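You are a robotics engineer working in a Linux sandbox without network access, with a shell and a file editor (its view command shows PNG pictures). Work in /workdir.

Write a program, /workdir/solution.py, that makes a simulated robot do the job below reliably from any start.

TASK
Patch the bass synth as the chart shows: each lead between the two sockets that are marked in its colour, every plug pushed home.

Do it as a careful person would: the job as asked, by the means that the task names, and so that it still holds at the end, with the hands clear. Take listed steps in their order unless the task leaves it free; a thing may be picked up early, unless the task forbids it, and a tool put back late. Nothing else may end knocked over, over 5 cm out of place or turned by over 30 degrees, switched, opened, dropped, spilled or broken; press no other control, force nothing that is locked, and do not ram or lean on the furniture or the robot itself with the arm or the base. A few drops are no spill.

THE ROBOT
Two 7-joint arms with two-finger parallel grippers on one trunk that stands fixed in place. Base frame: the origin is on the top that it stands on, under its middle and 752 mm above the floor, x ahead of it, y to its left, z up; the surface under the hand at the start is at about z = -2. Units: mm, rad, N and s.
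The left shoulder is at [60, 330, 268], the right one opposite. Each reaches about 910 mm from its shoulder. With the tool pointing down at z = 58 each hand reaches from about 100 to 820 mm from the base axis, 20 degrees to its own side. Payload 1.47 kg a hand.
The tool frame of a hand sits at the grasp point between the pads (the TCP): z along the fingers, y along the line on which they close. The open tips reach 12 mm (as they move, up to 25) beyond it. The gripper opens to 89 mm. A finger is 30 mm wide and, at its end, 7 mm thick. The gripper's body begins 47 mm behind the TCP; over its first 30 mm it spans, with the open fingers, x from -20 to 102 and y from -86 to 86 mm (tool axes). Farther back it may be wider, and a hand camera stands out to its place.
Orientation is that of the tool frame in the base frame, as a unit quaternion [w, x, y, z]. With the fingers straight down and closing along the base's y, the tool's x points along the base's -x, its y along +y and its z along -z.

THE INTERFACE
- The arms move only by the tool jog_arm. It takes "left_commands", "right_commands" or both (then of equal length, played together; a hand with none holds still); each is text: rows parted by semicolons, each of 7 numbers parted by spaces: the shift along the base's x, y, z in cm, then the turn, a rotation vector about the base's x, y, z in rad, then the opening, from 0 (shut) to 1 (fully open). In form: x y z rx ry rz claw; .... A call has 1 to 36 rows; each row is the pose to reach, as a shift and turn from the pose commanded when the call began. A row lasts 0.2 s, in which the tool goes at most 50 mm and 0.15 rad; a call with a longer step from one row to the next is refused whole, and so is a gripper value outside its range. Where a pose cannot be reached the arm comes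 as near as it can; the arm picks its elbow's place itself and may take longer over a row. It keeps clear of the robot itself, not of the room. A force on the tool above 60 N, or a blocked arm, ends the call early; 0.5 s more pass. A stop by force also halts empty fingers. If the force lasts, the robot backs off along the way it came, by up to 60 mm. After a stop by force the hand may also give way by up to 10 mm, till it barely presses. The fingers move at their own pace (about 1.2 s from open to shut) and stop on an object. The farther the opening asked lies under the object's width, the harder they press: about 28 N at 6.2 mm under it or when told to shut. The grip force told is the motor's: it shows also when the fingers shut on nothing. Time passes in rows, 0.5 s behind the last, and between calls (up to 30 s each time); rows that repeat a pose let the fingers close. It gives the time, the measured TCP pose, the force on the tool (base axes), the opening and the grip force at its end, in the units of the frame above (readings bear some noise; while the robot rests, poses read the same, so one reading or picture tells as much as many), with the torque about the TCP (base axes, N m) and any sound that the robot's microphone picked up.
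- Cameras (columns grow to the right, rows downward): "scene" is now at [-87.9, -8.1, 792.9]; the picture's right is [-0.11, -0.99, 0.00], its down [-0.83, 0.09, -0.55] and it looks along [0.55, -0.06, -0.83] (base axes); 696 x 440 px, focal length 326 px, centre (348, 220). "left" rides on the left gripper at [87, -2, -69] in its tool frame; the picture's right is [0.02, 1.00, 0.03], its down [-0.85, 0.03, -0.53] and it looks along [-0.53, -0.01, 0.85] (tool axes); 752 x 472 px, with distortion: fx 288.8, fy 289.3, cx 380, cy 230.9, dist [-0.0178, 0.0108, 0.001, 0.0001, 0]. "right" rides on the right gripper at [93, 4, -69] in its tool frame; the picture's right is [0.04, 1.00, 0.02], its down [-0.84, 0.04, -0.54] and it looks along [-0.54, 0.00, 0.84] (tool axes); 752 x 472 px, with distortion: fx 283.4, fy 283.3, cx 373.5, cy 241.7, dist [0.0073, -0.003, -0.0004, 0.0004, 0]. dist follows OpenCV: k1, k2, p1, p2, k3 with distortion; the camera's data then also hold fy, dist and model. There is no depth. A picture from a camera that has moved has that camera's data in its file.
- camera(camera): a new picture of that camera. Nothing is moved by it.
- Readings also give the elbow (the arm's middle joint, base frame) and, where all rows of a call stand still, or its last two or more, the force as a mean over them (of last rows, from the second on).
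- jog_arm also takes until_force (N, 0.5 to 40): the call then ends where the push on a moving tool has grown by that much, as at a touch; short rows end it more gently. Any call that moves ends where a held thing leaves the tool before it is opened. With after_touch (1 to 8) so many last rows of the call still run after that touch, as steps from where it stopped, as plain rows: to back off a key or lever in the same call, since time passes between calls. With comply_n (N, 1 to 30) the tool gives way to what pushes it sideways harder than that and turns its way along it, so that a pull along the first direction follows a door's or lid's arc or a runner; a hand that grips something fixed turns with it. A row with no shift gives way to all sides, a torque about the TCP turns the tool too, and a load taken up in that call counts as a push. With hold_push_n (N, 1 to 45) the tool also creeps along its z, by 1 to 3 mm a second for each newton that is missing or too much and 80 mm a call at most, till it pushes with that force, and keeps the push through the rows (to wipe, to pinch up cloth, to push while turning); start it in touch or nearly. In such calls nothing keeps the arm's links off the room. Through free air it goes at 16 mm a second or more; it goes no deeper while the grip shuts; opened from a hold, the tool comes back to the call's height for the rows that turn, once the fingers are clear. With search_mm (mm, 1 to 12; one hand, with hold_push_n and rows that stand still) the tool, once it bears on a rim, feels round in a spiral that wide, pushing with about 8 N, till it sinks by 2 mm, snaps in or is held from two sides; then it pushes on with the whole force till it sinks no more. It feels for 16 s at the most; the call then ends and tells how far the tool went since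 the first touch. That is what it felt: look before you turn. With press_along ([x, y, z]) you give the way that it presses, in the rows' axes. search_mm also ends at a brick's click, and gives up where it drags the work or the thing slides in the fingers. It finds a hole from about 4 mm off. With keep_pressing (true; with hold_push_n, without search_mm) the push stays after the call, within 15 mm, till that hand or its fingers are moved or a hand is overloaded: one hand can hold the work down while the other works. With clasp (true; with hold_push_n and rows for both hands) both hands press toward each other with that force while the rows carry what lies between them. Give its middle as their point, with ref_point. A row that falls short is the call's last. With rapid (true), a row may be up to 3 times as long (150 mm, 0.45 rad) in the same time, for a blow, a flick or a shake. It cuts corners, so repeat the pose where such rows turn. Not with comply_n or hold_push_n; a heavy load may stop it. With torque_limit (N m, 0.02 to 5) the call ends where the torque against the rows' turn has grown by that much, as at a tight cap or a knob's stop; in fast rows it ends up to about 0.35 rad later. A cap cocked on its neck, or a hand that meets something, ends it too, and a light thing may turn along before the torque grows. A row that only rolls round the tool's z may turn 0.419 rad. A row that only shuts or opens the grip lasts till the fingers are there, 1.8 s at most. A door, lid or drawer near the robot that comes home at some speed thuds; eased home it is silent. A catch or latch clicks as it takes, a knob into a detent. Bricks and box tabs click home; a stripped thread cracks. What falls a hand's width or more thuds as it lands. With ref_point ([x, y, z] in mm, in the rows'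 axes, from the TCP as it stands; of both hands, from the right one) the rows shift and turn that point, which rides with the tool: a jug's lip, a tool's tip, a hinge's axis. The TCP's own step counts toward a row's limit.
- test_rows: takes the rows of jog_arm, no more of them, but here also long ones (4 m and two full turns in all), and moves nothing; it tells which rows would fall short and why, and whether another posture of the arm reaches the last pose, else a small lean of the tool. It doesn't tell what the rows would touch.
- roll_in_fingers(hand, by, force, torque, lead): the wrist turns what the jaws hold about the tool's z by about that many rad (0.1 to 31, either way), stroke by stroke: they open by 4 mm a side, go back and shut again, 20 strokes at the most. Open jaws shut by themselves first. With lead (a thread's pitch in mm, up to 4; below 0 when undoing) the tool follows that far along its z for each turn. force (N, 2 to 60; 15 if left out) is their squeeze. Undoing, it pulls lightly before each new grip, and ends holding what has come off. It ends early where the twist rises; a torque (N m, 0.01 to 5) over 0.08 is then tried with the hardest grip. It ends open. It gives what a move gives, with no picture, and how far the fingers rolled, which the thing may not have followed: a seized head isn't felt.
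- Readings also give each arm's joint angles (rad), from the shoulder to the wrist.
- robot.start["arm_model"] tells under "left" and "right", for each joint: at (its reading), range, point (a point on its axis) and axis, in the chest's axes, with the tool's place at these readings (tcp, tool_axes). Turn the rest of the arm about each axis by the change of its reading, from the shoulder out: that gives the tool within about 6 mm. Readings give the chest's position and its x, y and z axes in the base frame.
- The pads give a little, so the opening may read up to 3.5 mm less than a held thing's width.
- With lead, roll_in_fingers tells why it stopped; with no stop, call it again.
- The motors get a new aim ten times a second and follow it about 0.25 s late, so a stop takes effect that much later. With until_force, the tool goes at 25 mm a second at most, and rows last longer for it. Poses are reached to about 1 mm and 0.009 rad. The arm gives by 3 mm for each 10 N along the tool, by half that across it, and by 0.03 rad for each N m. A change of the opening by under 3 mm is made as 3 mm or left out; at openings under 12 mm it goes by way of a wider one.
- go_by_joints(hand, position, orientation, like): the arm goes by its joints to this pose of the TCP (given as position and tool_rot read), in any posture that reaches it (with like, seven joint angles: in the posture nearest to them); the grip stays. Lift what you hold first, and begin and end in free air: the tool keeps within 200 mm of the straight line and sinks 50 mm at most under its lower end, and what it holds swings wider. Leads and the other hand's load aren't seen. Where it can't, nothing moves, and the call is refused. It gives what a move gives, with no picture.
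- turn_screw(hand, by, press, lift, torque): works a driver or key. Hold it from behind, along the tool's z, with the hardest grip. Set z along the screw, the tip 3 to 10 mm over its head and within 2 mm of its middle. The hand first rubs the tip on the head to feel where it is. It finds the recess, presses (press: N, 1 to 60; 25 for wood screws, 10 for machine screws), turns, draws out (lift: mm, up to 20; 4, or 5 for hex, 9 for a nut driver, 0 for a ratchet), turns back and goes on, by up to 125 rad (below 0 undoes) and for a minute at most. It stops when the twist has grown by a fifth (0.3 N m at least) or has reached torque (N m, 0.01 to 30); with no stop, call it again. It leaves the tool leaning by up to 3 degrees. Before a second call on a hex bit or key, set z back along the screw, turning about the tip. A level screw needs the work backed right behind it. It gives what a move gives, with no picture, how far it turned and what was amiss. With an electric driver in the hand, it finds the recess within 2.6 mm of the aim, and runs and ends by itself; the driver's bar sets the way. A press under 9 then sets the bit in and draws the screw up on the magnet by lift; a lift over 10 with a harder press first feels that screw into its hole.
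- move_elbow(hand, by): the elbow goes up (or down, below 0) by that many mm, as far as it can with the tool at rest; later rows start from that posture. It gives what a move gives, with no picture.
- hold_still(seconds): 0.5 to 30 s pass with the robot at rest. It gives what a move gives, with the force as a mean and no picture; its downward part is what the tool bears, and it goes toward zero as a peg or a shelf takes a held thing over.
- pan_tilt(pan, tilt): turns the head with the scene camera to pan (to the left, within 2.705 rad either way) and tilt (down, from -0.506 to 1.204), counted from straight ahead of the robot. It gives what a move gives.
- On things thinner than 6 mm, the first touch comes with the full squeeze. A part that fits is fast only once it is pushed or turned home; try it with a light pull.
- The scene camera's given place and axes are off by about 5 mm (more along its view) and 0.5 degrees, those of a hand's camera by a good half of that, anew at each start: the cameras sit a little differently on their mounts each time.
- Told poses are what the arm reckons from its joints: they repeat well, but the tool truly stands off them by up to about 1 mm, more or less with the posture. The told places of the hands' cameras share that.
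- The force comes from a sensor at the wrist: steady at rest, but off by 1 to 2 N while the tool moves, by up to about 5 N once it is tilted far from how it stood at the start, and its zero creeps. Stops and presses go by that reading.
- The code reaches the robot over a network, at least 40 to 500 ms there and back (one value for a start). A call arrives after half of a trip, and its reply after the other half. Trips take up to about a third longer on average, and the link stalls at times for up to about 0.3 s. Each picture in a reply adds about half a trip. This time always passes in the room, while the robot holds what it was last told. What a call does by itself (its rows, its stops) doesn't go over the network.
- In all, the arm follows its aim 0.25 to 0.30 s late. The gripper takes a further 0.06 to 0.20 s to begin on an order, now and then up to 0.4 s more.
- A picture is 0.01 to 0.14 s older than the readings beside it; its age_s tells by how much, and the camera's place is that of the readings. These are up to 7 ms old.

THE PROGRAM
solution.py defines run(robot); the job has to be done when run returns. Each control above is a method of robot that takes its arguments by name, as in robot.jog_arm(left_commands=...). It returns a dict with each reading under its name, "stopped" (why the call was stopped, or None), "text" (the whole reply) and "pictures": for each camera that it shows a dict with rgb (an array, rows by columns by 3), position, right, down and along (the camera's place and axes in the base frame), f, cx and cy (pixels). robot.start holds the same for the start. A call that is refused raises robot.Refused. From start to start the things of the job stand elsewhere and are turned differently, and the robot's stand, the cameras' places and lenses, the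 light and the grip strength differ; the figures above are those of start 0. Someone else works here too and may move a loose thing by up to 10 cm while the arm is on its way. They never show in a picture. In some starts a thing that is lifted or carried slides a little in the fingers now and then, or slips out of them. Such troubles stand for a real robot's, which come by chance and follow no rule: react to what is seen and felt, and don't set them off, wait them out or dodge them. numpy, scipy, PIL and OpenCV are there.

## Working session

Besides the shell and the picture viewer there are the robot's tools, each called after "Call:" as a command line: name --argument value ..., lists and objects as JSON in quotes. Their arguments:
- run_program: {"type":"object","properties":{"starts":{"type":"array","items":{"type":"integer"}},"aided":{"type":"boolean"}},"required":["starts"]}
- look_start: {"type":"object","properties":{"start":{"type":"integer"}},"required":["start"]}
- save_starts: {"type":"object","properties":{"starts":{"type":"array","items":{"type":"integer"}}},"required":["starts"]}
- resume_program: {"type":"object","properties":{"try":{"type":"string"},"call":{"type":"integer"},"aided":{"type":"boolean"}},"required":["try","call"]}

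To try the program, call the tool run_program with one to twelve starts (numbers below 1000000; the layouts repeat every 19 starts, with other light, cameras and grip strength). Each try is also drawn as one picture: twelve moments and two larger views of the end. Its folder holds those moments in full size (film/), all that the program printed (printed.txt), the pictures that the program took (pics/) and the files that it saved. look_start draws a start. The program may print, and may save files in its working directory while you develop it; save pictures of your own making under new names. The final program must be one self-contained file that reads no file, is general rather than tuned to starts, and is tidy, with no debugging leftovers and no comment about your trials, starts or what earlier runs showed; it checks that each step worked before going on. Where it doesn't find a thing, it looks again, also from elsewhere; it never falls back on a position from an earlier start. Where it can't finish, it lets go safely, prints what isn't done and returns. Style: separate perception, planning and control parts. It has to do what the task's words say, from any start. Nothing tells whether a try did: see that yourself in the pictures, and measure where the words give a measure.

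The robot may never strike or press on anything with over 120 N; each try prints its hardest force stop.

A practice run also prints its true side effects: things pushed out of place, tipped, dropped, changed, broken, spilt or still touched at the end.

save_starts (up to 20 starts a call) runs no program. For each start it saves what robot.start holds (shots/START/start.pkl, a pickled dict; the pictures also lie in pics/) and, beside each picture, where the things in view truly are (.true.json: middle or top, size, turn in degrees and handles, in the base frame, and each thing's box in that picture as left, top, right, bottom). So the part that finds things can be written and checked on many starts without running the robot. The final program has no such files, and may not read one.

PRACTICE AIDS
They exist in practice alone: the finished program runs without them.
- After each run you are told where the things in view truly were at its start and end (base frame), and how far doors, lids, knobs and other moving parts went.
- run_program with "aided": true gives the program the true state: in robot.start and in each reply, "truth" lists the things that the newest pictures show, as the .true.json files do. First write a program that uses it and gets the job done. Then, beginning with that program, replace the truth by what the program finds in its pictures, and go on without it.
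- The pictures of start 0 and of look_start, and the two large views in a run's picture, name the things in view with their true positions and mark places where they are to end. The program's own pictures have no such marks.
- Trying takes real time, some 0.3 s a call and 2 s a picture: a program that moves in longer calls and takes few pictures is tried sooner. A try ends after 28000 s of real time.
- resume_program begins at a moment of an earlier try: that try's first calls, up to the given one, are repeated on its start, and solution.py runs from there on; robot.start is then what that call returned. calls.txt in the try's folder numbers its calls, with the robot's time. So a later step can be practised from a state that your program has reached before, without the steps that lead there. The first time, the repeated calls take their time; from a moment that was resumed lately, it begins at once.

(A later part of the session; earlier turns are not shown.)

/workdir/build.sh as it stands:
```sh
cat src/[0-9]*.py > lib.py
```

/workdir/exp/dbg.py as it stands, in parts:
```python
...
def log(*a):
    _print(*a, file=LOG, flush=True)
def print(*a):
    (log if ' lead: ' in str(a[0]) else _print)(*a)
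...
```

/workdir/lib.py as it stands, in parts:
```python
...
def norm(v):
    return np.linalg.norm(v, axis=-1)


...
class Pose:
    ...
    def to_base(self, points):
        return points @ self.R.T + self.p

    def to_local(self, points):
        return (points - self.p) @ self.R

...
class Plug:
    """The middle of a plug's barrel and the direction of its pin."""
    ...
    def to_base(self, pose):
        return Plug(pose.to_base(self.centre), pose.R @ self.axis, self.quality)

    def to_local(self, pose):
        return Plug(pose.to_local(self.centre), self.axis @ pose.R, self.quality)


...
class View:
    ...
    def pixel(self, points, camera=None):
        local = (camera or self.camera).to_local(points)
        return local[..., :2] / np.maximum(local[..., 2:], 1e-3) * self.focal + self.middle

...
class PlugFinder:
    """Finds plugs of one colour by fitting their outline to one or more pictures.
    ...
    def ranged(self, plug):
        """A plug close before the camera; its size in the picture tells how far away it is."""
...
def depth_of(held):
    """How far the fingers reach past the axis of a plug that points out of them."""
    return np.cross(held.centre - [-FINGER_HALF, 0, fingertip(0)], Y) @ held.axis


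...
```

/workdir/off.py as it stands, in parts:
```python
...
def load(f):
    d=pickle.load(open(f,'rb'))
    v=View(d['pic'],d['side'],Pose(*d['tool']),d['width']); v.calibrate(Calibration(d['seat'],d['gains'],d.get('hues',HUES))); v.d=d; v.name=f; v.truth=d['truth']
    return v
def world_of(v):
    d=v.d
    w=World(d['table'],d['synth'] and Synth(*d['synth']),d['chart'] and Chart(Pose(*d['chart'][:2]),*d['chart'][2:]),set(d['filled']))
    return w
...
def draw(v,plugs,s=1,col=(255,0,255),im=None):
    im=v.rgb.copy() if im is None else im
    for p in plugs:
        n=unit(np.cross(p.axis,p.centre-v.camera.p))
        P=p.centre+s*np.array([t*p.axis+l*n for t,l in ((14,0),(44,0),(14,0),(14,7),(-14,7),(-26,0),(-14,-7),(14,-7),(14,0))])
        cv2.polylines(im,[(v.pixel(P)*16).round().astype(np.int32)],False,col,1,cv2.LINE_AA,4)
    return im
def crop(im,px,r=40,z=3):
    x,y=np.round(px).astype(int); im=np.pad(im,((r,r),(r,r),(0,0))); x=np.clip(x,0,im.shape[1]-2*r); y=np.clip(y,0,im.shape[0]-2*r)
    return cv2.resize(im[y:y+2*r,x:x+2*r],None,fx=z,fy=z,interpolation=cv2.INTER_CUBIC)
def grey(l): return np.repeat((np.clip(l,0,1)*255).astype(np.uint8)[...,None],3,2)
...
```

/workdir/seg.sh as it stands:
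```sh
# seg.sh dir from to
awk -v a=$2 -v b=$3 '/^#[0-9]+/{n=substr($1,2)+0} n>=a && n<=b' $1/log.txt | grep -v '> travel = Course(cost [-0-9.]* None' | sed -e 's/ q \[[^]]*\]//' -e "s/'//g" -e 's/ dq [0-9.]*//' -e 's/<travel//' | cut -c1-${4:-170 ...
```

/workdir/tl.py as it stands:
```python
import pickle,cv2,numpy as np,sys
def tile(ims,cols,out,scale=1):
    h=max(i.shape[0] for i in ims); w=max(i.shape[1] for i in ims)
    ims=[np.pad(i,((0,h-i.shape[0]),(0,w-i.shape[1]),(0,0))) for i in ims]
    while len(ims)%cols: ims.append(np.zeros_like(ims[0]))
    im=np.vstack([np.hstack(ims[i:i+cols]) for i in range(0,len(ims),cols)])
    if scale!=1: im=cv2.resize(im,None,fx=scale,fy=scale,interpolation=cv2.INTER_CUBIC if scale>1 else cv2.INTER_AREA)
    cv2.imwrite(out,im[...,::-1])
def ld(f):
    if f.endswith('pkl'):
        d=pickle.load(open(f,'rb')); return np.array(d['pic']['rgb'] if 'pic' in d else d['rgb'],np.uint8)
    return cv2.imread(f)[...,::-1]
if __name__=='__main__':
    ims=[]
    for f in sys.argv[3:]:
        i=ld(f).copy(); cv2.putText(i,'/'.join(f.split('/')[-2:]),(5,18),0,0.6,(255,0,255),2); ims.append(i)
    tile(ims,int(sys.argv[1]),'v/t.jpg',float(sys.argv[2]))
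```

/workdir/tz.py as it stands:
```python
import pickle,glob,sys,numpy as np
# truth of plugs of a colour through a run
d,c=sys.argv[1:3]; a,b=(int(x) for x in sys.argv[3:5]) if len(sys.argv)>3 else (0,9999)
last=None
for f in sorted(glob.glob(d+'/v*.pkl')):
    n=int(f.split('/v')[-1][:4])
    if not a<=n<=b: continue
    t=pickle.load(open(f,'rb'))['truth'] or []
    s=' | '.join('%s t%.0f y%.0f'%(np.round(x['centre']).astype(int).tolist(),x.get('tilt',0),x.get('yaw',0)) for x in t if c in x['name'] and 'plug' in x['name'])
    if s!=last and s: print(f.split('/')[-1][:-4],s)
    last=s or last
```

```bash
cd /workdir && sh seg.sh runs/017_start208 622 694 170 | grep -v "pic v" | awk '!/feel_for_hole/ || /press<feel/' | awk '/press<feel/{l=$0; next} {if(l)print l; l=""; print}' ; sh seg.sh runs/017_start208 630 692 170 | grep feel | awk '{print $1,substr($4,1,5),$5,$6,$7,$9,$10,$11}' | paste - - - | head -22; python3 tz.py runs/017_start208 red 555 1000 | head -30
```

```text
#622 1423.6 l rise [385.7, 74.0, 284.5] F [0.2, -0.1, -0.4] w 23.3 M [0.01, 0.02, 0.0]  {until_force: 4.0} 
#623 1425.3 l swing<park [353.2, 277.4, 312.4] F [0.4, -0.3, -0.2] w 23.3  
#624 1427.1 l swing<park [319.4, 480.5, 340.1] F [0.4, -0.2, -0.5] w 23.3  
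#625 1433.8 r glide [543.3, -32.2, 332.0] F [0.3, -0.5, 0.2] w 14.4  {until_force: 4.0} 
#626 1440.2 r glide [424.8, -48.4, 259.9] F [-0.5, -0.9, 0.7] w 14.4  {until_force: 4.0} 
   > travel = Course(cost 0.1 187.55 z [ 0.5  0.1 -0.9])
   > shifted [-0.2 -0.6] q0.64
   > locate = [Synth([518.9  88.   58.9] 7.5) 0.89]
#628 1448.1 r insert [499.3, -39.5, 123.2] F [-0.5, -1.0, 0.8] w 14.4  {until_force: 4.0} 
#691 1528.5 r press<feel_for_hole<insert [503.5, -35.2, 118.9] F [-1.7, -1.4, 4.0] w 14.4   
   !! next_step the plug did not find its hole
red lead: the plug did not find its hole
#694 1538.4 r rise [502.8, -34.8, 312.7] F [-0.5, -0.7, 0.5] w 14.4 M [0.1, -0.01, 0.06]  {until_force: 4.0} 
#630 press [501.3, -39.3, 118.9] [-1.6, -1.5, 5.3]	#631 feel_ [501.5, -39.7, 121.1] [-0.4, -1.0, 0.8]	#632 feel_ [498.8, -39.9, 122.4] [-0.4, -0.8, 0.7]
#633 press [499.0, -39.9, 121.1] [-0.3, -0.8, 0.8]	#634 press [498.9, -39.8, 119.0] [-0.8, -0.8, 1.5]	#635 press [498.8, -39.8, 119.0] [-1.0, -1.1, 3.3]
#636 press [498.8, -39.7, 118.9] [-1.6, -1.7, 5.1]	#637 feel_ [499.0, -40.0, 122.3] [-0.6, -0.9, 0.6]	#638 feel_ [504.3, -39.0, 122.2] [-0.5, -0.9, 0.7]
#639 press [504.2, -39.0, 119.9] [-0.4, -0.8, 0.8]	#640 press [504.3, -39.1, 119.1] [-0.7, -1.0, 1.2]	#641 press [504.3, -39.0, 119.1] [-1.9, -2.0, 4.9]
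#642 feel_ [504.0, -39.1, 122.1] [-0.4, -0.9, 0.6]	#643 feel_ [496.8, -39.3, 122.0] [-0.4, -0.9, 0.6]	#644 press [496.7, -39.3, 121.1] [-0.5, -0.8, 0.6]
#645 press [496.7, -39.3, 119.1] [-0.4, -0.8, 1.9]	#646 press [496.7, -39.3, 119.1] [-0.7, -1.1, 3.3]	#647 feel_ [496.5, -39.6, 121.8] [-0.5, -0.7, 0.6]
#648 feel_ [506.8, -37.8, 122.5] [-0.5, -0.9, 0.6]	#649 press [506.7, -37.8, 120.5] [-0.6, -0.9, 0.6]	#650 press [506.7, -38.1, 119.3] [-0.5, -0.8, 0.5]
#651 press [506.6, -38.0, 118.9] [-1.8, -1.4, 3.9]	#652 press [506.7, -38.0, 118.9] [-1.7, -1.4, 3.8]	#653 feel_ [507.5, -37.9, 121.7] [-0.6, -0.8, 0.6]
#654 feel_ [494.5, -40.6, 122.7] [-0.4, -0.7, 0.6]	#655 press [493.4, -40.9, 120.4] [-0.4, -0.7, 0.6]	#656 press [493.8, -40.3, 119.2] [-0.5, -0.8, 0.8]
#657 press [493.8, -40.3, 118.9] [-0.6, -0.8, 3.1]	#658 press [493.8, -40.2, 118.9] [-1.4, -1.5, 5.4]	#659 feel_ [492.8, -39.9, 122.1] [-0.4, -0.8, 0.6]
#660 feel_ [501.9, -41.2, 122.4] [-0.6, -0.8, 0.7]	#661 press [502.1, -41.0, 120.4] [-0.5, -0.8, 0.7]	#662 press [501.8, -41.1, 119.2] [-0.5, -0.9, 0.8]
#663 press [501.8, -41.0, 118.9] [-1.8, -1.7, 4.6]	#664 press [501.8, -40.9, 118.9] [-1.7, -1.6, 4.6]	#665 feel_ [502.5, -41.0, 122.5] [-0.5, -0.7, 0.6]
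#666 feel_ [500.4, -37.0, 121.8] [-0.6, -0.8, 0.7]	#667 press [500.4, -36.9, 120.8] [-0.6, -0.9, 0.6]	#668 press [500.3, -37.0, 118.9] [-0.5, -0.8, 1.6]
#669 press [500.2, -37.0, 118.9] [-1.8, -1.7, 4.9]	#670 feel_ [499.7, -37.0, 121.6] [-0.5, -0.6, 0.5]	#671 feel_ [497.2, -42.1, 122.3] [-0.7, -0.6, 0.6]
#672 press [497.3, -42.2, 121.1] [-0.6, -0.8, 0.8]	#673 press [497.4, -42.3, 119.0] [-0.8, -0.8, 1.2]	#674 press [497.3, -42.2, 119.0] [-1.1, -1.2, 3.3]
#675 feel_ [496.8, -42.4, 121.7] [-0.5, -0.6, 0.7]	#676 feel_ [510.2, -38.5, 122.5] [-0.6, -0.7, 0.7]	#677 press [510.0, -38.2, 120.7] [-0.5, -0.7, 0.7]
#678 press [510.0, -38.4, 119.4] [-0.6, -0.8, 0.7]	#679 press [510.0, -38.3, 118.9] [-1.7, -1.5, 3.6]	#680 press [510.0, -38.3, 118.9] [-1.6, -1.5, 3.5]
#681 feel_ [510.7, -37.3, 122.2] [-0.6, -0.7, 0.7]	#682 feel_ [505.8, -41.7, 122.1] [-0.5, -0.6, 0.6]	#683 press [505.7, -41.4, 121.0] [-0.5, -0.6, 0.6]
#684 press [505.8, -41.5, 118.8] [-0.3, -0.5, 1.3]	#685 press [505.8, -41.5, 118.8] [-0.9, -1.0, 3.5]	#686 feel_ [505.8, -42.6, 121.7] [-0.4, -0.8, 0.6]
#687 feel_ [503.7, -35.0, 122.9] [-0.4, -0.7, 0.7]	#688 press [503.4, -35.1, 121.5] [-0.5, -0.6, 0.7]	#689 press [503.4, -35.3, 119.2] [-0.5, -0.7, 0.8]
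#690 press [503.5, -35.2, 118.9] [-1.7, -1.5, 4.1]	#691 press [503.5, -35.2, 118.9] [-1.7, -1.4, 4.0]	#692 feel_ [503.1, -34.4, 122.2] [-0.6, -0.9, 0.4]
v0560_find_loose_plug [386, -337, 2] t90 y-59 | [370, -286, 2] t90 y-61
v0578_watch [517, 148, 721] t105 y122 | [492, 109, 308] t4 y27
v0582_watch [517, 148, 721] t105 y123 | [492, 109, 308] t4 y27
v0587_catch [517, 148, 721] t105 y123 | [491, 110, 309] t4 y27
v0591_insert [615, 2, 524] t105 y123 | [428, 75, 236] t0 y27
v0607_take_hold [675, 10, 391] t105 y123 | [490, 84, 77] t1 y27
v0620_push_home [675, 10, 391] t105 y123 | [489, 84, 64] t1 y27
v0627_insert [444, -46, 236] t1 y-20 | [489, 84, 64] t0 y27
v0696_insert [459, -45, 232] t1 y-20 | [489, 84, 64] t0 y28
v0765_insert [460, -45, 232] t2 y-20 | [489, 84, 64] t0 y28
v0839_reach_round [448, -46, 67] t81 y24 | [489, 84, 64] t0 y29
v0871_watch [521, -70, 383] t38 y-163 | [522, -111, 713] t98 y-129
v0891_watch [521, -70, 383] t38 y-163 | [522, -112, 713] t98 y-129
v0893_watch [521, -70, 383] t38 y-163 | [522, -111, 713] t98 y-129
v0895_watch [521, -70, 383] t38 y-163 | [522, -112, 713] t98 y-129
v0897_watch [521, -70, 383] t38 y-163 | [522, -111, 713] t98 y-129
v0904_watch [521, -70, 383] t38 y-163 | [522, -112, 713] t98 y-130
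v0906_watch [521, -70, 383] t38 y-163 | [521, -111, 713] t98 y-130
v0908_watch [521, -70, 383] t38 y-163 | [521, -112, 713] t98 y-130
v0910_watch [521, -70, 383] t38 y-163 | [521, -111, 713] t98 y-130
v0912_watch [521, -70, 383] t38 y-163 | [522, -112, 713] t98 y-130
v0914_watch [521, -70, 383] t38 y-163 | [521, -111, 713] t98 y-130
v0916_watch [521, -70, 383] t38 y-163 | [521, -112, 713] t98 y-130
v0918_watch [521, -70, 383] t38 y-163 | [522, -111, 713] t98 y-130
v0920_watch [521, -70, 383] t38 y-163 | [521, -112, 713] t98 y-130
v0924_watch [521, -70, 383] t38 y-163 | [522, -112, 713] t98 y-130
v0926_watch [521, -70, 383] t38 y-163 | [522, -111, 713] t98 y-130
v0928_watch [521, -70, 383] t38 y-163 | [521, -112, 713] t98 y-130
v0937_watch [520, -92, 382] t37 y-160 | [522, -142, 713] t98 y-129
v0939_watch [522, -84, 382] t36 y-158 | [522, -142, 712] t98 y-129
```

```bash
cd /workdir && cat > t17.py <<'E'
# seat checks vs truth
from off import *
rows=[]
for d in sys.argv[1:]:
    col={}; c=None
    for l in open(d+'/log.txt'):
        if l.startswith('====='): c=l.split()[1]
        if l.startswith('   pic'): col[l.split()[1]]=c
    for f in sorted(glob.glob(d+'/v*_insert.pkl')+glob.glob(d+'/v*_hand_over.pkl')+glob.glob(d+'/v*_catch.pkl')):
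        x=pickle.load(open(f,'rb'))
        if not x['held']: continue
        c=col[f.split('/')[-1][:-4]]; v=load(f); w=world_of(v); held=Plug(*x['held'])
        t=[t for t in x['truth'] or [] if 'plug' in t['name'] and norm(t['centre']-v.tool.p)<50]
        seen=PlugFinder([v],c,w,gripped=True).ranged(held.to_base(v.tool)).to_local(v.tool)
        A=np.array([held.axis,np.cross(Y,held.axis),Y])
        tc=A@(v.tool.to_local(np.array(t[0]['centre'],float))-9*w.scale*held.axis-held.centre) if t else np.full(3,np.nan)
        sc=A@(seen.centre-held.centre)
        rows.append((f,c,tc,sc,seen.quality))
        if seen.quality<0.8 or norm(sc-tc)>4 or norm(tc)>4 or norm(sc)>4: print(f[5:-4],c[0],'depth %.0f'%depth_of(held),'true',tc,'seen',sc,'q%.2f'%seen.quality)
print(len(rows)); pickle.dump(rows,open('v/seats.pkl','wb'))
E
python3 t17.py runs/017_start{191,196,198,199,202,203,205,206,207,208}
```

```text
017_start191/v0063_catch y depth 7 true [-1.9 -7.5  0.3] seen [-1.7 -5.6 -0.5] q0.93
017_start191/v0075_catch y depth 8 true [-0.1 -5.2  0.7] seen [-0.6 -4.6 -0.4] q0.93
017_start196/v0161_hand_over p depth 6 true [nan nan nan] seen [ 1.1 -4.1 -0. ] q0.95
017_start196/v0292_catch g depth 7 true [-0.6  6.1  0.2] seen [-0.2  1.  -0.4] q0.92
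017_start196/v0296_insert g depth 8 true [-0.6  4.8  0.7] seen [ 0.3 -2.6  0.2] q0.90
017_start196/v0545_insert r depth 4 true [-0.2  2.9  0.4] seen [-4.7 12.4 -1.5] q0.81
017_start198/v0409_catch y depth 4 true [-1.3 -6.2  1.4] seen [-0.9 -6.9 -0.1] q0.95
017_start198/v0423_catch y depth 8 true [-0.8 -5.4  1. ] seen [-0.6 -6.3 -0.5] q0.95
017_start198/v0509_insert p depth 2 true [nan nan nan] seen [ 2.2 -6.2  0.2] q0.88
017_start198/v0568_catch g depth 9 true [-1.2  5.   0.7] seen [-0.3  1.  -0.5] q0.97
017_start198/v0569_hand_over g depth 5 true [-0.1  2.2  0.5] seen [ 1.9 -5.8  0.2] q0.95
017_start198/v0608_catch g depth 10 true [-1.1  4.5  0.4] seen [-0.4  1.7 -0.3] q0.98
017_start198/v0609_hand_over g depth 5 true [-1.3  0.9  0.7] seen [ 0.6 -4.   0.4] q0.86
017_start198/v0647_insert g depth 1 true [-2.4  4.8 -0.2] seen [ 0.1 -0.1  0.1] q0.95
017_start198/v0755_hand_over o depth 5 true [-1.   2.2  1. ] seen [-0.9  2.3 -0.6] q0.66
017_start198/v0917_hand_over b depth 6 true [-1.   2.8  0.7] seen [ 0.6 -1.3 -0.3] q0.96
017_start199/v0085_catch y depth -7 true [ 2.3  4.7 -0.1] seen [1.6 5.  0.7] q0.97
017_start199/v0402_catch y depth -2 true [0.6 4.3 0.2] seen [0.9 3.  0.6] q0.98
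017_start199/v0467_catch y depth 0 true [0.4 4.2 0.1] seen [0.6 2.1 0.4] q0.97
017_start202/v0357_insert g depth 3 true [0.6 4.1 0.1] seen [ 1.1 -0.1 -0.5] q0.98
017_start202/v0436_catch o depth 12 true [-0.4 -0.2 -0.5] seen [-0.  -0.7 -0.5] q0.79
017_start203/v0270_catch g depth 9 true [-1.6  4.5 -0.1] seen [-0.1  0.5 -0.1] q0.93
017_start203/v0779_insert r depth 4 true [2.  2.9 1. ] seen [ 3.4 -2.7  0.3] q0.90
017_start205/v0579_catch o depth 13 true [ 0.1 -0.5  0.7] seen [ 0.3 -0.9  0.2] q0.76
017_start205/v0739_insert b depth 2 true [-0.   4.5  0.5] seen [-0.5  0.9 -0.2] q0.91
017_start206/v0293_catch g depth 8 true [0.4 4.6 0.5] seen [-0.3  1.3 -0.2] q0.89
017_start206/v0294_hand_over g depth 6 true [-0.4 -1.2 -0.2] seen [ 0.8 -5.  -0.6] q0.84
017_start206/v0344_insert g depth 1 true [-1.   4.1  0.7] seen [-0.5  0.2  0.3] q0.89
017_start206/v0515_hand_over b depth 6 true [-1.4 -0.1  0.2] seen [ 0.1 -4.1 -0.1] q0.92
017_start206/v0554_insert b depth 2 true [-0.3  4.6  0.3] seen [-1.   1.6  0.6] q0.91
017_start207/v0338_insert g depth 3 true [-1.   2.6  0.9] seen [ 0.1 -1.2  0.1] q0.96
017_start207/v0458_hand_over o depth 6 true [ 0.   0.1 -0.1] seen [-2.7  5.2  0.7] q0.66
017_start207/v0565_insert b depth 10 true [-0.7  2.7  0.2] seen [ 0.1 -1.6 -0.1] q0.95
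017_start208/v0627_insert r depth 5 true [-0.3  0.9  0.1] seen [-4.6 13.7  0.2] q0.83
017_start208/v0696_insert r depth 19 true [  4.8 -12.1  -0.1] seen [-0.   2.3 -0.1] q0.83
017_start208/v0765_insert r depth 21 true [  4.2 -14.6  -0.2] seen [-0.4 -0.2 -0.6] q0.82
263
```

```bash
cd /workdir && cat > t18.py <<'E'
from off import *
ims=[]
for a in sys.argv[1:]:
    f,c=a.split(':'); v=load('runs/'+f+'.pkl'); w=world_of(v); held=Plug(*v.d['held']).to_base(v.tool)
    F=PlugFinder([v],c,w,gripped=True); seen=F.ranged(held); px=v.pixel(held.centre+8*held.axis)
    ims+=[crop(v.rgb,px,110,2),crop(draw(v,[seen],w.scale,(0,255,0),draw(v,[held],w.scale,im=grey(F.layers[0]))),px,110,2)]
tile(ims,4,'v/t.jpg')
E
python3 t18.py 017_start208/v0627_insert:red 017_start196/v0545_insert:red 017_start206/v0294_hand_over:green 017_start196/v0292_catch:green && echo ok; sh seg.sh runs/017_start203 700 775 170 | grep -v "pic v" | grep -v feel_for; python3 tz.py runs/017_start203 red 600 800 | tail -5
```

```text
ok
   !! next_step the plug did not find its hole
red lead: the plug did not find its hole
#775 1541.9 l rise [498.5, -16.3, 286.4] F [0.1, 0.5, -0.3] w 12.8 M [-0.05, -0.01, -0.05] other [673.7, -60.8, 544.4] [0.4, 0.6, -1.7]  {until_force: 4.0} 
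v0670_catch [519, 56, 665] t90 y150 | [504, 13, 274] t6 y20
v0672_catch [519, 56, 665] t90 y150 | [512, 14, 274] t5 y19
v0674_catch [519, 56, 665] t90 y150 | [513, 15, 275] t4 y19
v0678_insert [631, -63, 491] t90 y150 | [457, -34, 234] t1 y31
v0779_insert [637, -137, 463] t91 y149 | [455, -33, 232] t7 y30
```

View /workdir/v/t.jpg

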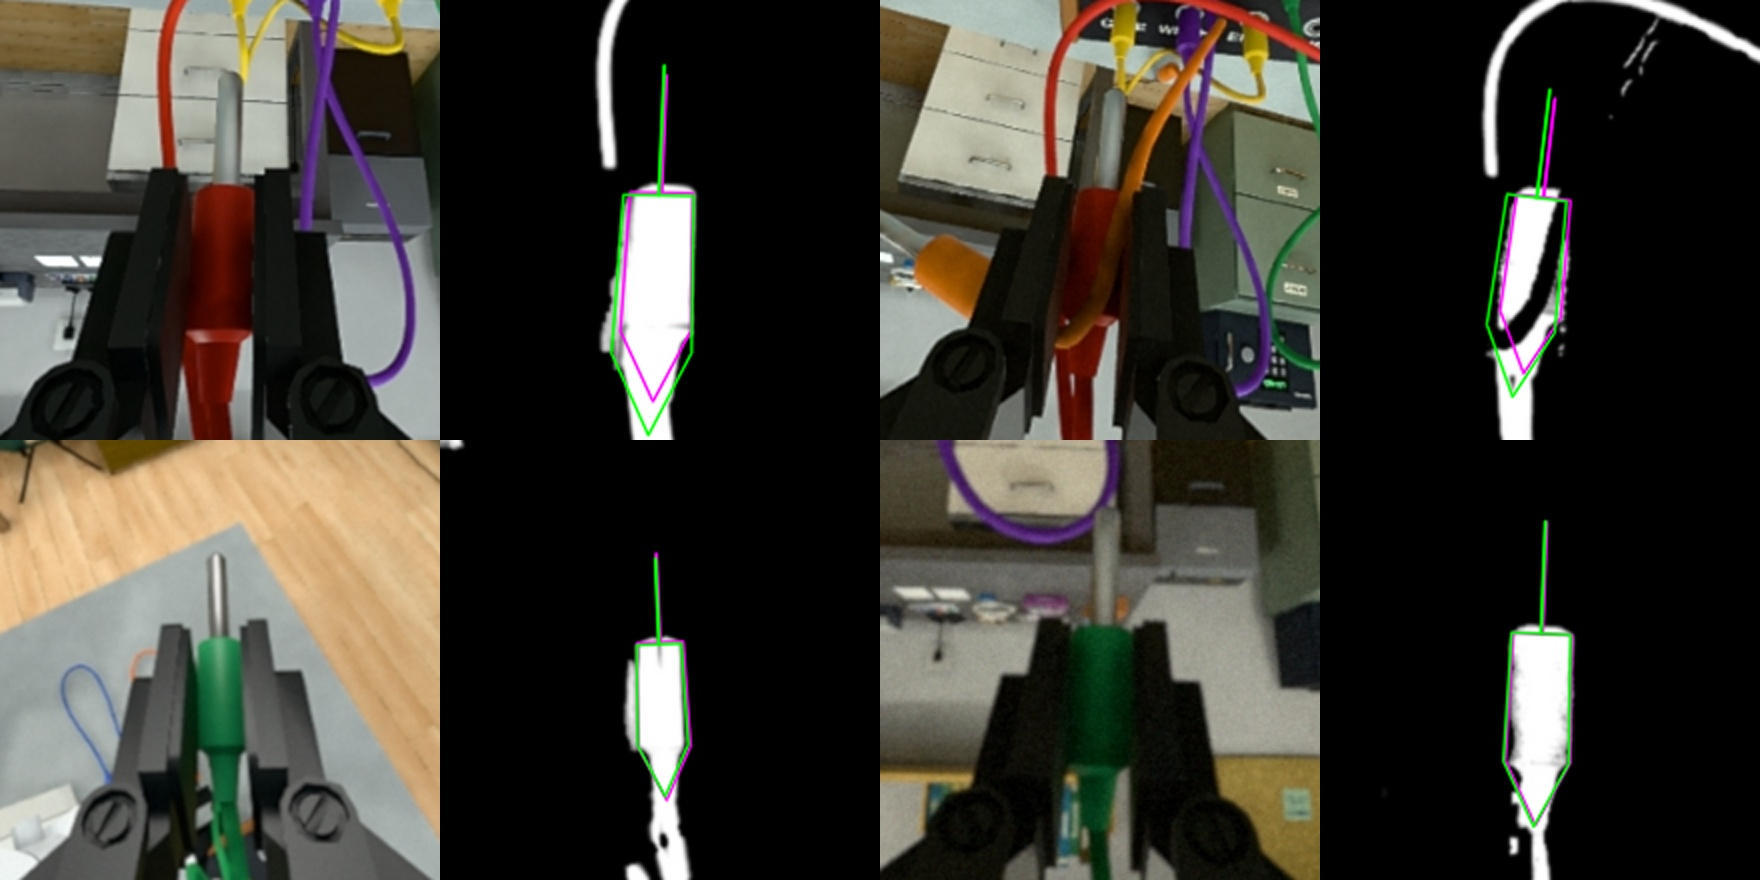

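```bash
cd /workdir && cat > t19.py <<'E'
# tap statistics: misses (along camera, across, depth) and found place, relative to the aimed touching pose
import re,sys,numpy as np,pickle,glob
np.set_printoptions(suppress=True,precision=1,linewidth=220)
R=[]
for d in sys.argv[2:]:
    L=open(d+'/log.txt').read().split('\n'); cur=None
    for l in L:
        m=re.match(r'   pic (v\d+_insert)',l)
        if m: x=pickle.load(open(f'{d}/{m.group(1)}.pkl','rb')); name=m.group(1)
        if l.startswith('====='): col=l.split()[1]
        m=re.match(r'#(\d+) [\d.]+ (\w) (\S+) (\[.*?\])',l)
        if not m: continue
        who=m.group(3); p=np.array(eval(m.group(4)))
        if who.startswith('feel_for'):
            if cur is None:
                b=x['tool'][1][:,0].copy(); b[2]=0; b/=np.linalg.norm(b); A=np.array([b,x['tool'][1][:,1],[0,0,-1]])
                cur=dict(o=p-np.array([-2,0,-4])@A,A=A,m=[],name=d[5:]+'/'+name,col=col,last=None,lean=np.degrees(np.arcsin(x['held'][1][2])))
                cur['o'][2]=(cur['o'][2]+prev[2]-8)/2
            if cur['last'] is not None: cur['m'].append(cur['last']); cur['last']=None
        elif who.startswith('press<feel'): cur['last']=cur['A']@(p-cur['o'])
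        elif cur: R.append(cur); cur=None
        prev=p
pickle.dump(R,open('v/taps.pkl','wb'))
print(np.bincount([len(r['m']) for r in R]))
for r in R:
    if len(r['m'])>=int(sys.argv[1]): print(r['name'],r['col'][0],'%.0f'%r['lean'],'found',r['last'],'misses',' '.join(str(m) for m in r['m']))
E
python3 t19.py 3 runs/017_start{191,196,198,199,202,203,205,206,207,208}; sh seg.sh runs/017_start203 674 690 200 | grep -v "pic v"
```

```text
[75  6 24  3  2  0  0  0  0  0  0  1  4]
017_start191/v0228_insert p 60 found [-7.8  1.9  4.8] misses [-2.5  0.1  1.1] [-1.1  0.7  1. ] [-3.7  1.9  1.1] [2.2 0.4 1.1]
017_start196/v0296_insert g 56 found [-10.8  -0.4   6.1] misses [-2.2 -0.2  0.7] [-0.   0.1  1. ] [-5.2  0.2  0.7] [ 2.6 -0.8  0.7]
017_start196/v0545_insert r 60 found [ 6.3 -1.7  5.2] misses [-2.3  0.1 -4. ] [-4.4 -0.2 -3.8] [-0.4  0.5 -3.8] [ 1.2 -0.6 -4. ] [-6.8  0.3 -3.9] [ 4.4 -0.5 -3.6] [-9.3 -0.5 -3.6] [-2.8 -2.3 -3.9] [-6.5 -3.5 -3.9] [ 3.1  2.3 -4. ] [ 6.3 -1.  -2.3]
017_start198/v1006_insert b 60 found [4.  0.3 5.8] misses [-2.3 -0.1  1. ] [0.1 0.2 1.2] [ 3.  -0.   2.5]
017_start203/v0678_insert r 56 found None misses [-2.3 -0.7 -2.5] [ 0.7  0.3 -2.9] [-4.1  0.3  4.3] [-5.5 -0.3 -1.5] [-3.   0.4 -1.2] [ 2.8  0.3 -2.6] [-1.4  0.9 -2.7] [-4.1  0.4  4.4] [-4.3  0.7  3.8] [-4.6  0.7  3.7] [-5.1  0.6  3.8] [-4.9  0.8  3.7]
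017_start203/v0779_insert r 56 found [-8.6  0.1  5.6] misses [-2.  -0.5  0.7] [-4.7 -1.5  0.8] [ 2.  -1.   0.9]
017_start207/v0338_insert g 56 found [-4.2  0.4  5.6] misses [-2.5  0.4  2.5] [-1.7  0.6  2.6] [-0.5  0.   0.9]
017_start208/v0627_insert r 60 found None misses [-1.9  0.1 -3.8] [ 0.6  0.1 -3.8] [-4.9  0.  -4. ] [ 2.6  0.7 -4. ] [-7.4  0.7 -3.8] [ 5.6  0.2 -3.8] [-2.2 -1.5 -3.8] [-1.1  2.5 -3.8] [ 2.4 -2.2 -3.9] [-10.7  -0.1  -3.8] [-6.1 -2.7 -3.7] [-4.6  3.9 -3.8]
017_start208/v0696_insert r 60 found None misses [-2.   0.1 -4.2] [ 0.6  0.2 -3.9] [-4.8  0.5 -4.1] [ 2.3  0.8 -4.1] [-8.2  0.7 -4.2] [-1.8 -1.5 -4. ] [ 5.  -0.5 -4.1] [-6.2 -2.  -4.2] [-2.1  2.4 -4.1] [ 2.3 -1.6 -4.2] [-11.5   0.1  -4.1] [ 7.2  0.3 -4.2]
017_start208/v0765_insert r 60 found None misses [-2.   0.1 -4. ] [-5.2 -0.4 -4. ] [-0.5 -0.  -4.2] [ 1.8 -0.5 -3.9] [-8.4 -0.1 -4.1] [-3.5 -1.1 -4.1] [ 4.8 -0.8 -4. ] [-4.9  2.  -3.8] [-1.1 -3.2 -4. ] [-11.9  -0.3  -3.9] [ 2.3  2.3 -4.2] [-7.3 -2.5 -4. ]
#676 1406.3 r glide [675.7, -30.4, 553.0] F [0.1, 0.7, -1.1] w 12.8  {until_force: 4.0} 
#677 1410.7 l glide [439.0, -40.6, 254.4] F [0.2, 0.7, 0.0] w 12.8 other [619.4, -83.0, 511.2] [0.2, 1.2, -1.3]  {until_force: 4.0} 
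   > travel = Course(cost 0.7 200.74 z [ 0.5  0.2 -0.8])
   > shifted [0. 0.] q0.91
   > locate = [Synth([539.5  -1.5  56.8] 20.7) 0.92]
#679 1418.3 l insert [492.8, -17.8, 117.8] F [0.1, 0.5, 0.0] w 12.8 other [673.9, -60.7, 374.6] [0.3, 1.0, -1.1]  {until_force: 4.0} 
#680 1419.8 l feel_for_hole<insert [496.4, -17.6, 114.0] F [0.1, 0.7, 0.0] w 12.8   
#681 1421.0 l press<feel_for_hole<insert [496.4, -18.0, 112.9] F [0.1, 0.4, 0.2] w 12.8   
#682 1422.2 l press<feel_for_hole<insert [496.9, -18.2, 112.6] F [0.0, 1.0, 3.0] w 12.8   
#683 1423.3 l press<feel_for_hole<insert [496.9, -18.2, 112.4] F [0.0, 1.0, 3.1] w 12.8   
#684 1424.5 l press<feel_for_hole<insert [496.9, -18.2, 112.4] F [0.1, 1.1, 3.0] w 12.8   
#685 1425.7 l feel_for_hole<insert [498.2, -18.3, 115.3] F [0.1, 0.5, -0.3] w 12.8   
#686 1427.2 l feel_for_hole<insert [493.7, -18.0, 115.9] F [0.2, 0.4, -0.2] w 12.8   
#687 1428.4 l press<feel_for_hole<insert [493.6, -18.0, 113.6] F [0.1, 0.3, 0.1] w 12.8   
#688 1429.6 l press<feel_for_hole<insert [493.8, -18.2, 112.8] F [0.2, 0.4, 0.6] w 12.8   
#689 1430.7 l press<feel_for_hole<insert [493.8, -18.3, 112.8] F [-0.9, 1.3, 4.0] w 12.8   
#690 1431.9 l feel_for_hole<insert [493.4, -18.2, 115.5] F [0.2, 0.5, -0.2] w 12.8   
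```

```bash
cd /workdir && for x in "191 41 50" "191 216 223" "191 304 316" "191 655 661" "202 346 356" "198 498 509"; do set -- $x; echo "-- $x"; sh seg.sh runs/017_start$1 $2 $3 200 | grep -v "pic v\|lead: \|next_step" | sed 's/{until_force: 4.0}//'; done
```

```text
-- 191 41 50
#41 88.5 r glide [475.1, -225.4, 301.6] F [2.6, 0.1, 0.2] w 13.7 M [-0.04, 0.26, 0.17]   [stopped in row 11 (right hand): FORCE]
#44 91.2 r glide [463.1, -225.1, 273.5] F [2.4, 0.2, 0.2] w 13.7   
   !! travel the lead has caught on something
#46 105.3 r glide [506.4, -212.4, 574.1] F [0.2, -1.5, 3.1] w 13.7 M [-0.19, 0.12, 0.08]   [stopped in row 13 (right hand): FORCE]
#49 108.6 r glide [502.1, -213.5, 544.3] F [0.2, -1.2, 3.1] w 13.7   
   !! travel the lead has caught on something
-- 191 216 223
#216 499.6 r swing<park [381.2, -255.5, 305.5] F [-0.9, 0.0, -0.4] w 21.6  
#217 501.4 r swing<park [319.8, -479.9, 340.3] F [-0.6, 0.0, 0.3] w 21.6  
#218 515.3 l glide [501.5, 42.3, 160.5] F [-0.3, 0.8, -0.1] w 13.7   
#219 520.0 l glide [461.9, 86.3, 102.5] F [-0.7, 0.8, 0.0] w 13.7 M [-0.11, -0.08, 0.07]   [stopped in row 5 (left hand): FORCE]
#222 523.3 l glide [476.7, 69.8, 123.5] F [-0.6, 0.8, -0.4] w 13.7   
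   !! travel the lead has caught on something
-- 191 304 316
#304 700.4 r pick_up [423.7, -265.4, 202.4] F [3.4, 0.9, -2.0] w 13.7   
#305 709.2 r glide [489.7, -226.9, 361.0] F [1.0, 0.4, 1.3] w 13.7 M [-0.14, 0.04, 0.08]   [stopped in row 12 (right hand): FORCE]
#308 712.4 r glide [479.0, -233.7, 333.4] F [1.1, 0.3, 1.3] w 13.7   
   !! travel the lead has caught on something
#310 728.1 r glide [492.4, -213.1, 655.9] F [-0.5, -2.0, 4.3] w 13.7 M [-0.43, 0.23, 0.09]   [stopped in row 14 (right hand): FORCE]
#313 731.4 r glide [490.7, -215.2, 626.4] F [-0.4, -2.2, 4.0] w 13.7   
   !! travel the lead has caught on something
#315 736.3 r glide [491.3, -216.0, 707.1] F [-0.1, -2.5, 4.1] w 13.7   
#316 750.2 r dangle [521.9, 106.6, 705.8] F [0.0, -2.8, 4.2] w 13.7   
-- 191 655 661
#655 1549.7 r pick_up [418.7, -368.1, 142.2] F [3.2, -0.6, 0.1] w 13.7   
#656 1563.8 r glide [515.1, -373.5, 434.4] F [0.3, -1.2, 3.2] w 13.7 M [-0.23, 0.02, 0.06]   [stopped in row 14 (right hand): FORCE]
#659 1567.1 r glide [505.5, -373.2, 405.4] F [0.3, -1.2, 3.4] w 13.7   
   !! travel the lead has caught on something
#661 1581.1 r glide [505.5, -373.6, 707.4] F [0.1, -2.9, 4.0] w 13.7   
-- 202 346 356
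#346 792.1 l rise [497.2, 56.3, 286.4] F [-0.2, -0.3, -0.6] w 22.8 M [0.05, -0.08, 0.05]   
#347 794.2 l swing<park [319.9, 480.7, 339.4] F [-0.3, -0.2, -0.8] w 22.8  
#348 809.9 r glide [550.8, -123.1, 153.6] F [-0.3, 0.0, -0.9] w 14.8   [the right upper arm leant on something, up to 14 N]
#349 815.3 r glide [519.0, -169.3, 108.6] F [-0.8, -0.1, -0.5] w 14.8 M [0.09, -0.02, 0.0]   [the right upper arm leant on something, up to 13 N, stopped in row 4 (right hand): FORCE
#352 818.1 r glide [532.2, -149.5, 127.0] F [-0.7, 0.1, -1.0] w 14.8   
   !! travel the lead has caught on something
#354 826.9 r rise [532.1, -149.5, 317.2] F [-0.7, 0.3, -1.2] w 14.8 M [0.06, -0.04, -0.03]   
#355 830.0 r glide [499.2, -128.9, 343.2] F [0.4, 0.4, -0.7] w 14.8   
#356 836.9 r glide [444.7, -24.8, 260.3] F [-0.4, -0.3, 0.3] w 14.8   
   > travel = Course(cost 0.0 173.58 z [ 0.5 -0.1 -0.9])
   > shifted [1.1 0.5] q0.98
   > locate = [Synth([562.5   3.8  58. ] -6.5) 0.91]
-- 198 498 509
#498 982.0 r rise [413.9, 80.6, 264.0] F [0.4, 1.0, -0.9] w 21.2 M [-0.15, -0.01, -0.07]   
#499 985.3 r swing<park [320.7, -479.4, 339.6] F [0.4, 0.8, -0.9] w 21.2  
#500 1002.6 l glide [454.6, 110.0, 126.9] F [-0.1, -0.4, -0.4] w 13.2   
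#501 1006.8 l glide [419.0, 126.4, 89.3] F [-0.9, 0.0, 1.8] w 13.2 M [0.05, -0.09, 0.06]   [stopped in row 4 (left hand): FORCE]
#504 1010.0 l glide [440.1, 117.1, 109.1] F [-0.7, 0.3, -0.4] w 13.2   
   !! travel the lead has caught on something
#506 1018.6 l rise [440.1, 117.2, 288.9] F [-0.1, -0.2, -1.5] w 13.2 M [0.04, -0.08, 0.06]   
#507 1021.5 l glide [404.6, 103.0, 315.0] F [0.2, 0.1, -1.1] w 13.2   
#508 1025.3 l glide [369.5, 88.1, 259.1] F [-0.2, -0.5, -0.5] w 13.2   
   > travel = Course(cost 0.0 171.86 z [ 0.5 -0.1 -0.9])
   > shifted [ 0.9 -0.2] q0.84
   > locate = [Synth([491.9 146.7  58.4] -8.1) 0.87]
```

```bash
cd /workdir && for x in "191 544 553" "202 652 668" "198 703 745" "198 866 885"; do set -- $x; echo "-- $x"; sh seg.sh runs/017_start$1 $2 $3 200 | grep -v "pic v\|lead: \|next_step\|shifted\|watch\|catch<" | sed 's/{until_force: 4.0}//; s/ F \[[^]]*\] w [0-9.]*//'; done; grep -h "leant on\|hardest press" runs/017_start*/log.txt | grep -o "the [a-z ]* leant on something, up to [0-9]* N" | sort | uniq -c
```

```text
-- 191 544 553
#544 1254.7 l pick_up [385.2, 307.2, 142.8]   
#545 1280.9 l glide [384.6, 306.8, 699.8]   
#546 1296.9 l dangle [543.9, -29.7, 700.4]   
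#547 1299.0 r grip<hand_over [319.7, -480.3, 340.2]   
   !! travel the right arm found no way
#548 1300.3 r swing<park [319.7, -480.3, 340.2]  
#550 1307.2 l glide [544.7, -29.9, 704.0]   
#551 1322.8 l glide [544.0, -29.9, 707.2]   
#552 1325.0 l dangle [535.0, -61.5, 706.8]   
#553 1327.8 r swing<hand_over [416.0, -110.2, 381.2]  
   > travel = Course(cost 3.4 188.28 z [ 0.5  0.2 -0.8])
-- 202 652 668
   > hanging [480.    7.8 303. ] = Plug([485.5  14.9 328.4] [0.02, 0.03, -1.0] q0.97)
#658 1513.5 l grip<pinch<close_on [471.0, 16.6, 341.6]   
   !! travel the right arm found no way
   !! travel the right arm found no way
#663 1518.0 l hand_back [470.9, 16.6, 341.7] other [512.7, 63.5, 739.0] [-0.8, 0.4, -0.4]   
#664 1521.8 r hand_back [538.3, -0.6, 710.6]   
#665 1523.2 l grip<let_go<hand_back [471.0, 16.6, 341.6]   
#666 1527.9 l hand_back [384.0, 39.8, 381.9]   
#667 1530.3 l swing<park [319.8, 480.2, 340.0]  
#668 1536.7 r glide [538.1, -0.6, 729.3]   
-- 198 703 745
#703 1515.7 l grip<pinch<close_on [410.5, 435.2, 25.9]   
#704 1521.5 l pick_up [411.0, 437.0, 149.9]   
#705 1546.6 l glide [411.4, 436.3, 704.2]   
#706 1565.9 l dangle [499.8, -13.9, 704.1]   
#707 1568.0 r grip<hand_over [320.1, -479.9, 339.6]   
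   !! travel the right arm found no way
#708 1569.3 r swing<park [320.1, -479.9, 339.6]  
#710 1584.1 l glide [696.2, 100.2, 494.0]   
#711 1605.3 l glide [500.5, -13.6, 707.8]   
#712 1607.7 l dangle [492.4, -46.8, 706.9]   
   !! travel the right arm found no way
#714 1624.8 l glide [693.6, 42.8, 423.0]   
#715 1648.1 l glide [492.0, -46.9, 708.1]   
#716 1650.8 l dangle [492.0, -91.0, 706.8]   
   !! travel the right arm found no way
#718 1687.1 l glide [457.7, 552.5, 329.1]   [the left upper arm leant on something, up to 7 N]
#719 1701.5 l set_down [457.6, 402.8, 30.4]   [the left upper arm leant on something, up to 34 N, hardest press of base, trunk or arm so far: 34 N]
#720 1702.7 l grip<let_go<set_down [458.0, 402.6, 29.9]   [the left upper arm leant on something, up to 34 N, hardest press of base, trunk or arm so far: 34 N]
#721 1706.0 l set_down [457.3, 402.4, 88.7]   [the left upper arm leant on something, up to 33 N, hardest press of base, trunk or arm so far: 34 N]
#722 1708.1 l grip<find_loose_plug [457.5, 402.7, 89.3]   [hardest press of base, trunk or arm so far: 34 N]
#723 1712.3 l swing<find_loose_plug [414.2, 479.5, 242.8]  [hardest press of base, trunk or arm so far: 34 N]
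#725 1714.5 l swing<find_loose_plug [354.4, 390.3, 242.9]  [hardest press of base, trunk or arm so far: 34 N]
   > locate = [Synth([491.4 149.7  58.4] -8.1) 0.94]
   > lying = [Plug([460.6 393.3   5.6] [0.3, -0.95, 0.0] q0.95) Plug([565.7 507.9   5.6] [0.83, -0.56, 0.0] q0.81) Plug([180.  786.7   5.6] [0.64, -0.77, 0.0] q0.57) Plug([316.  827.3   5.6] [0.22, -0
#727 1719.7 l grip<pick_up [354.4, 390.2, 242.5]   [hardest press of base, trunk or arm so far: 34 N]
#728 1722.8 l swing<pick_up [405.3, 399.1, 285.6]  [hardest press of base, trunk or arm so far: 34 N]
#729 1725.4 l swing<pick_up [456.2, 408.2, 149.2]  [hardest press of base, trunk or arm so far: 34 N]
   > travel = Course(cost 1.2 Grasp(Plug([460.6 393.3   5.6] [0.3, -0.95, 0.0] q0.95) lean 60 roll 0) z [ 0.3 -0.8 -0.5])
#730 1729.5 l pick_up [455.3, 407.2, 70.5]   [hardest press of base, trunk or arm so far: 34 N]
   > again = Plug([460.  391.7   5.6] [0.3, -0.95, 0.0] q0.99)
#732 1731.7 l grip<pick_up [455.1, 407.0, 70.3]   [hardest press of base, trunk or arm so far: 34 N]
#733 1733.4 l pick_up [455.8, 406.8, 39.5]   [hardest press of base, trunk or arm so far: 34 N]
#734 1737.2 l pick_up [455.6, 405.9, 25.0] M [-0.04, -0.13, 0.12]  {until_force: 3} [hardest press of base, trunk or arm so far: 34 N, stopped in row 15 (left hand): FORCE]
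#735 1738.2 l pick_up [455.6, 406.1, 26.1]   [hardest press of base, trunk or arm so far: 34 N]
#736 1739.7 l grip<pinch<close_on [455.6, 406.0, 26.0]   [hardest press of base, trunk or arm so far: 34 N]
#737 1745.5 l pick_up [456.0, 407.7, 150.0]   [hardest press of base, trunk or arm so far: 34 N]
#738 1770.5 l glide [455.9, 407.9, 703.9]   [hardest press of base, trunk or arm so far: 34 N]
#739 1788.3 l dangle [500.0, -14.4, 704.7]   [hardest press of base, trunk or arm so far: 34 N]
   !! travel the right arm found no way
#741 1801.8 l glide [682.5, 74.6, 507.2]   [hardest press of base, trunk or arm so far: 34 N]
#742 1820.3 l glide [499.3, -14.7, 708.7]   [hardest press of base, trunk or arm so far: 34 N]
#743 1822.4 l dangle [492.4, -45.7, 707.4]   [hardest press of base, trunk or arm so far: 34 N]
#744 1825.2 r swing<hand_over [384.1, -113.2, 386.5]  [hardest press of base, trunk or arm so far: 34 N]
   > travel = Course(cost 3.8 189.94 z [ 0.5  0.2 -0.8])
-- 198 866 885
#866 2074.0 l pick_up [336.8, 451.7, 149.6]   [hardest press of base, trunk or arm so far: 34 N]
#867 2099.6 l glide [337.2, 451.6, 698.1]   [hardest press of base, trunk or arm so far: 34 N]
#868 2120.8 l dangle [508.9, -29.0, 698.1]   [hardest press of base, trunk or arm so far: 34 N]
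#869 2123.2 r grip<hand_over [320.5, -479.0, 339.7]   [hardest press of base, trunk or arm so far: 34 N]
   !! travel the right arm found no way
#870 2124.5 r swing<park [320.5, -479.0, 339.7]  [hardest press of base, trunk or arm so far: 34 N]
#872 2136.3 l glide [656.5, 85.8, 547.1]   [hardest press of base, trunk or arm so far: 34 N]
#873 2153.6 l glide [507.7, -29.7, 697.6]   [hardest press of base, trunk or arm so far: 34 N]
#874 2156.2 l dangle [508.9, -74.8, 698.6]   [hardest press of base, trunk or arm so far: 34 N]
   !! travel the right arm found no way
#876 2166.7 l glide [508.9, -74.1, 701.7]   [hardest press of base, trunk or arm so far: 34 N]
#877 2191.6 l glide [508.5, -75.7, 703.9]   [hardest press of base, trunk or arm so far: 34 N]
#878 2193.7 l dangle [500.4, -105.0, 704.1]   [hardest press of base, trunk or arm so far: 34 N]
   !! travel the right arm found no way
#880 2216.0 l glide [404.1, 289.8, 516.4]   [hardest press of base, trunk or arm so far: 34 N]
#881 2235.5 l glide [306.0, 685.0, 329.2]   [hardest press of base, trunk or arm so far: 34 N]
#882 2249.9 l set_down [413.3, 578.6, 28.8]   [hardest press of base, trunk or arm so far: 34 N]
#883 2251.1 l grip<let_go<set_down [413.1, 578.6, 28.9]   [hardest press of base, trunk or arm so far: 34 N]
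#884 2254.4 l set_down [413.0, 579.0, 89.2]   [hardest press of base, trunk or arm so far: 34 N]
#885 2256.5 l grip<find_loose_plug [413.0, 578.8, 88.8]   [hardest press of base, trunk or arm so far: 34 N]
      1 the left upper arm leant on something, up to 33 N
      2 the left upper arm leant on something, up to 34 N
      1 the left upper arm leant on something, up to 7 N
      2 the right forearm leant on something, up to 5 N
      1 the right upper arm leant on something, up to 13 N
      1 the right upper arm leant on something, up to 14 N
      1 the right upper arm leant on something, up to 5 N
      1 the right wrist leant on something, up to 5 N
```

```bash
cd /workdir && grep "leant on" runs/017_start*/log.txt | sed -e 's/runs.017_start//; s/.log.txt//; s/ F \[[^]]*\] w [0-9.]*//; s/{[^}]*}//; s/.hardest press[^,]*,[^,]*,//' | cut -c1-200; cat runs/017_start198/printed.txt
```

```text
196:#445 1011.4 l hand_back [425.5, 46.0, 733.6] M [0.13, -0.09, 0.04]   ['the right wrist leant on something, up to 5 N', 'stopped in row 9 (left hand): FORCE']
196:#458 1034.7 l empty_hands [424.6, 45.2, 727.6]   ['left hand out of reach, approached as far as the arm can: row 1 (row 1: the arm would meet the other arm; short by 22.0 mm and 0.0 rad)', 'the ri
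196:#462 1037.9 l grip<let_go<empty_hands [424.6, 45.2, 727.4]   ['the right forearm leant on something, up to 5 N']
198:#718 1687.1 l glide [457.7, 552.5, 329.1]   ['the left upper arm leant on something, up to 7 N']
198:#719 1701.5 l set_down [457.6, 402.8, 30.4]   ['the left upper arm leant on something, up to 34 N', 'hardest press of base, trunk or arm so far: 34 N']
198:#720 1702.7 l grip<let_go<set_down [458.0, 402.6, 29.9]   ['the left upper arm leant on something, up to 34 N', 'hardest press of base, trunk or arm so far: 34 N']
198:#721 1706.0 l set_down [457.3, 402.4, 88.7]   ['the left upper arm leant on something, up to 33 N', 'hardest press of base, trunk or arm so far: 34 N']
202:#348 809.9 r glide [550.8, -123.1, 153.6]   ['the right upper arm leant on something, up to 14 N']
202:#349 815.3 r glide [519.0, -169.3, 108.6] M [0.09, -0.02, 0.0]   ['the right upper arm leant on something, up to 13 N', 'stopped in row 4 (right hand): FORCE']
207:#280 634.3 r pick_up [477.7, -365.2, 24.5] M [0.13, 0.22, -0.2]   ['the right upper arm leant on something, up to 5 N', 'stopped in row 16 (right hand): FORCE']
Not patched: yellow, purple.
real 7060 s, cpu 103 s
```

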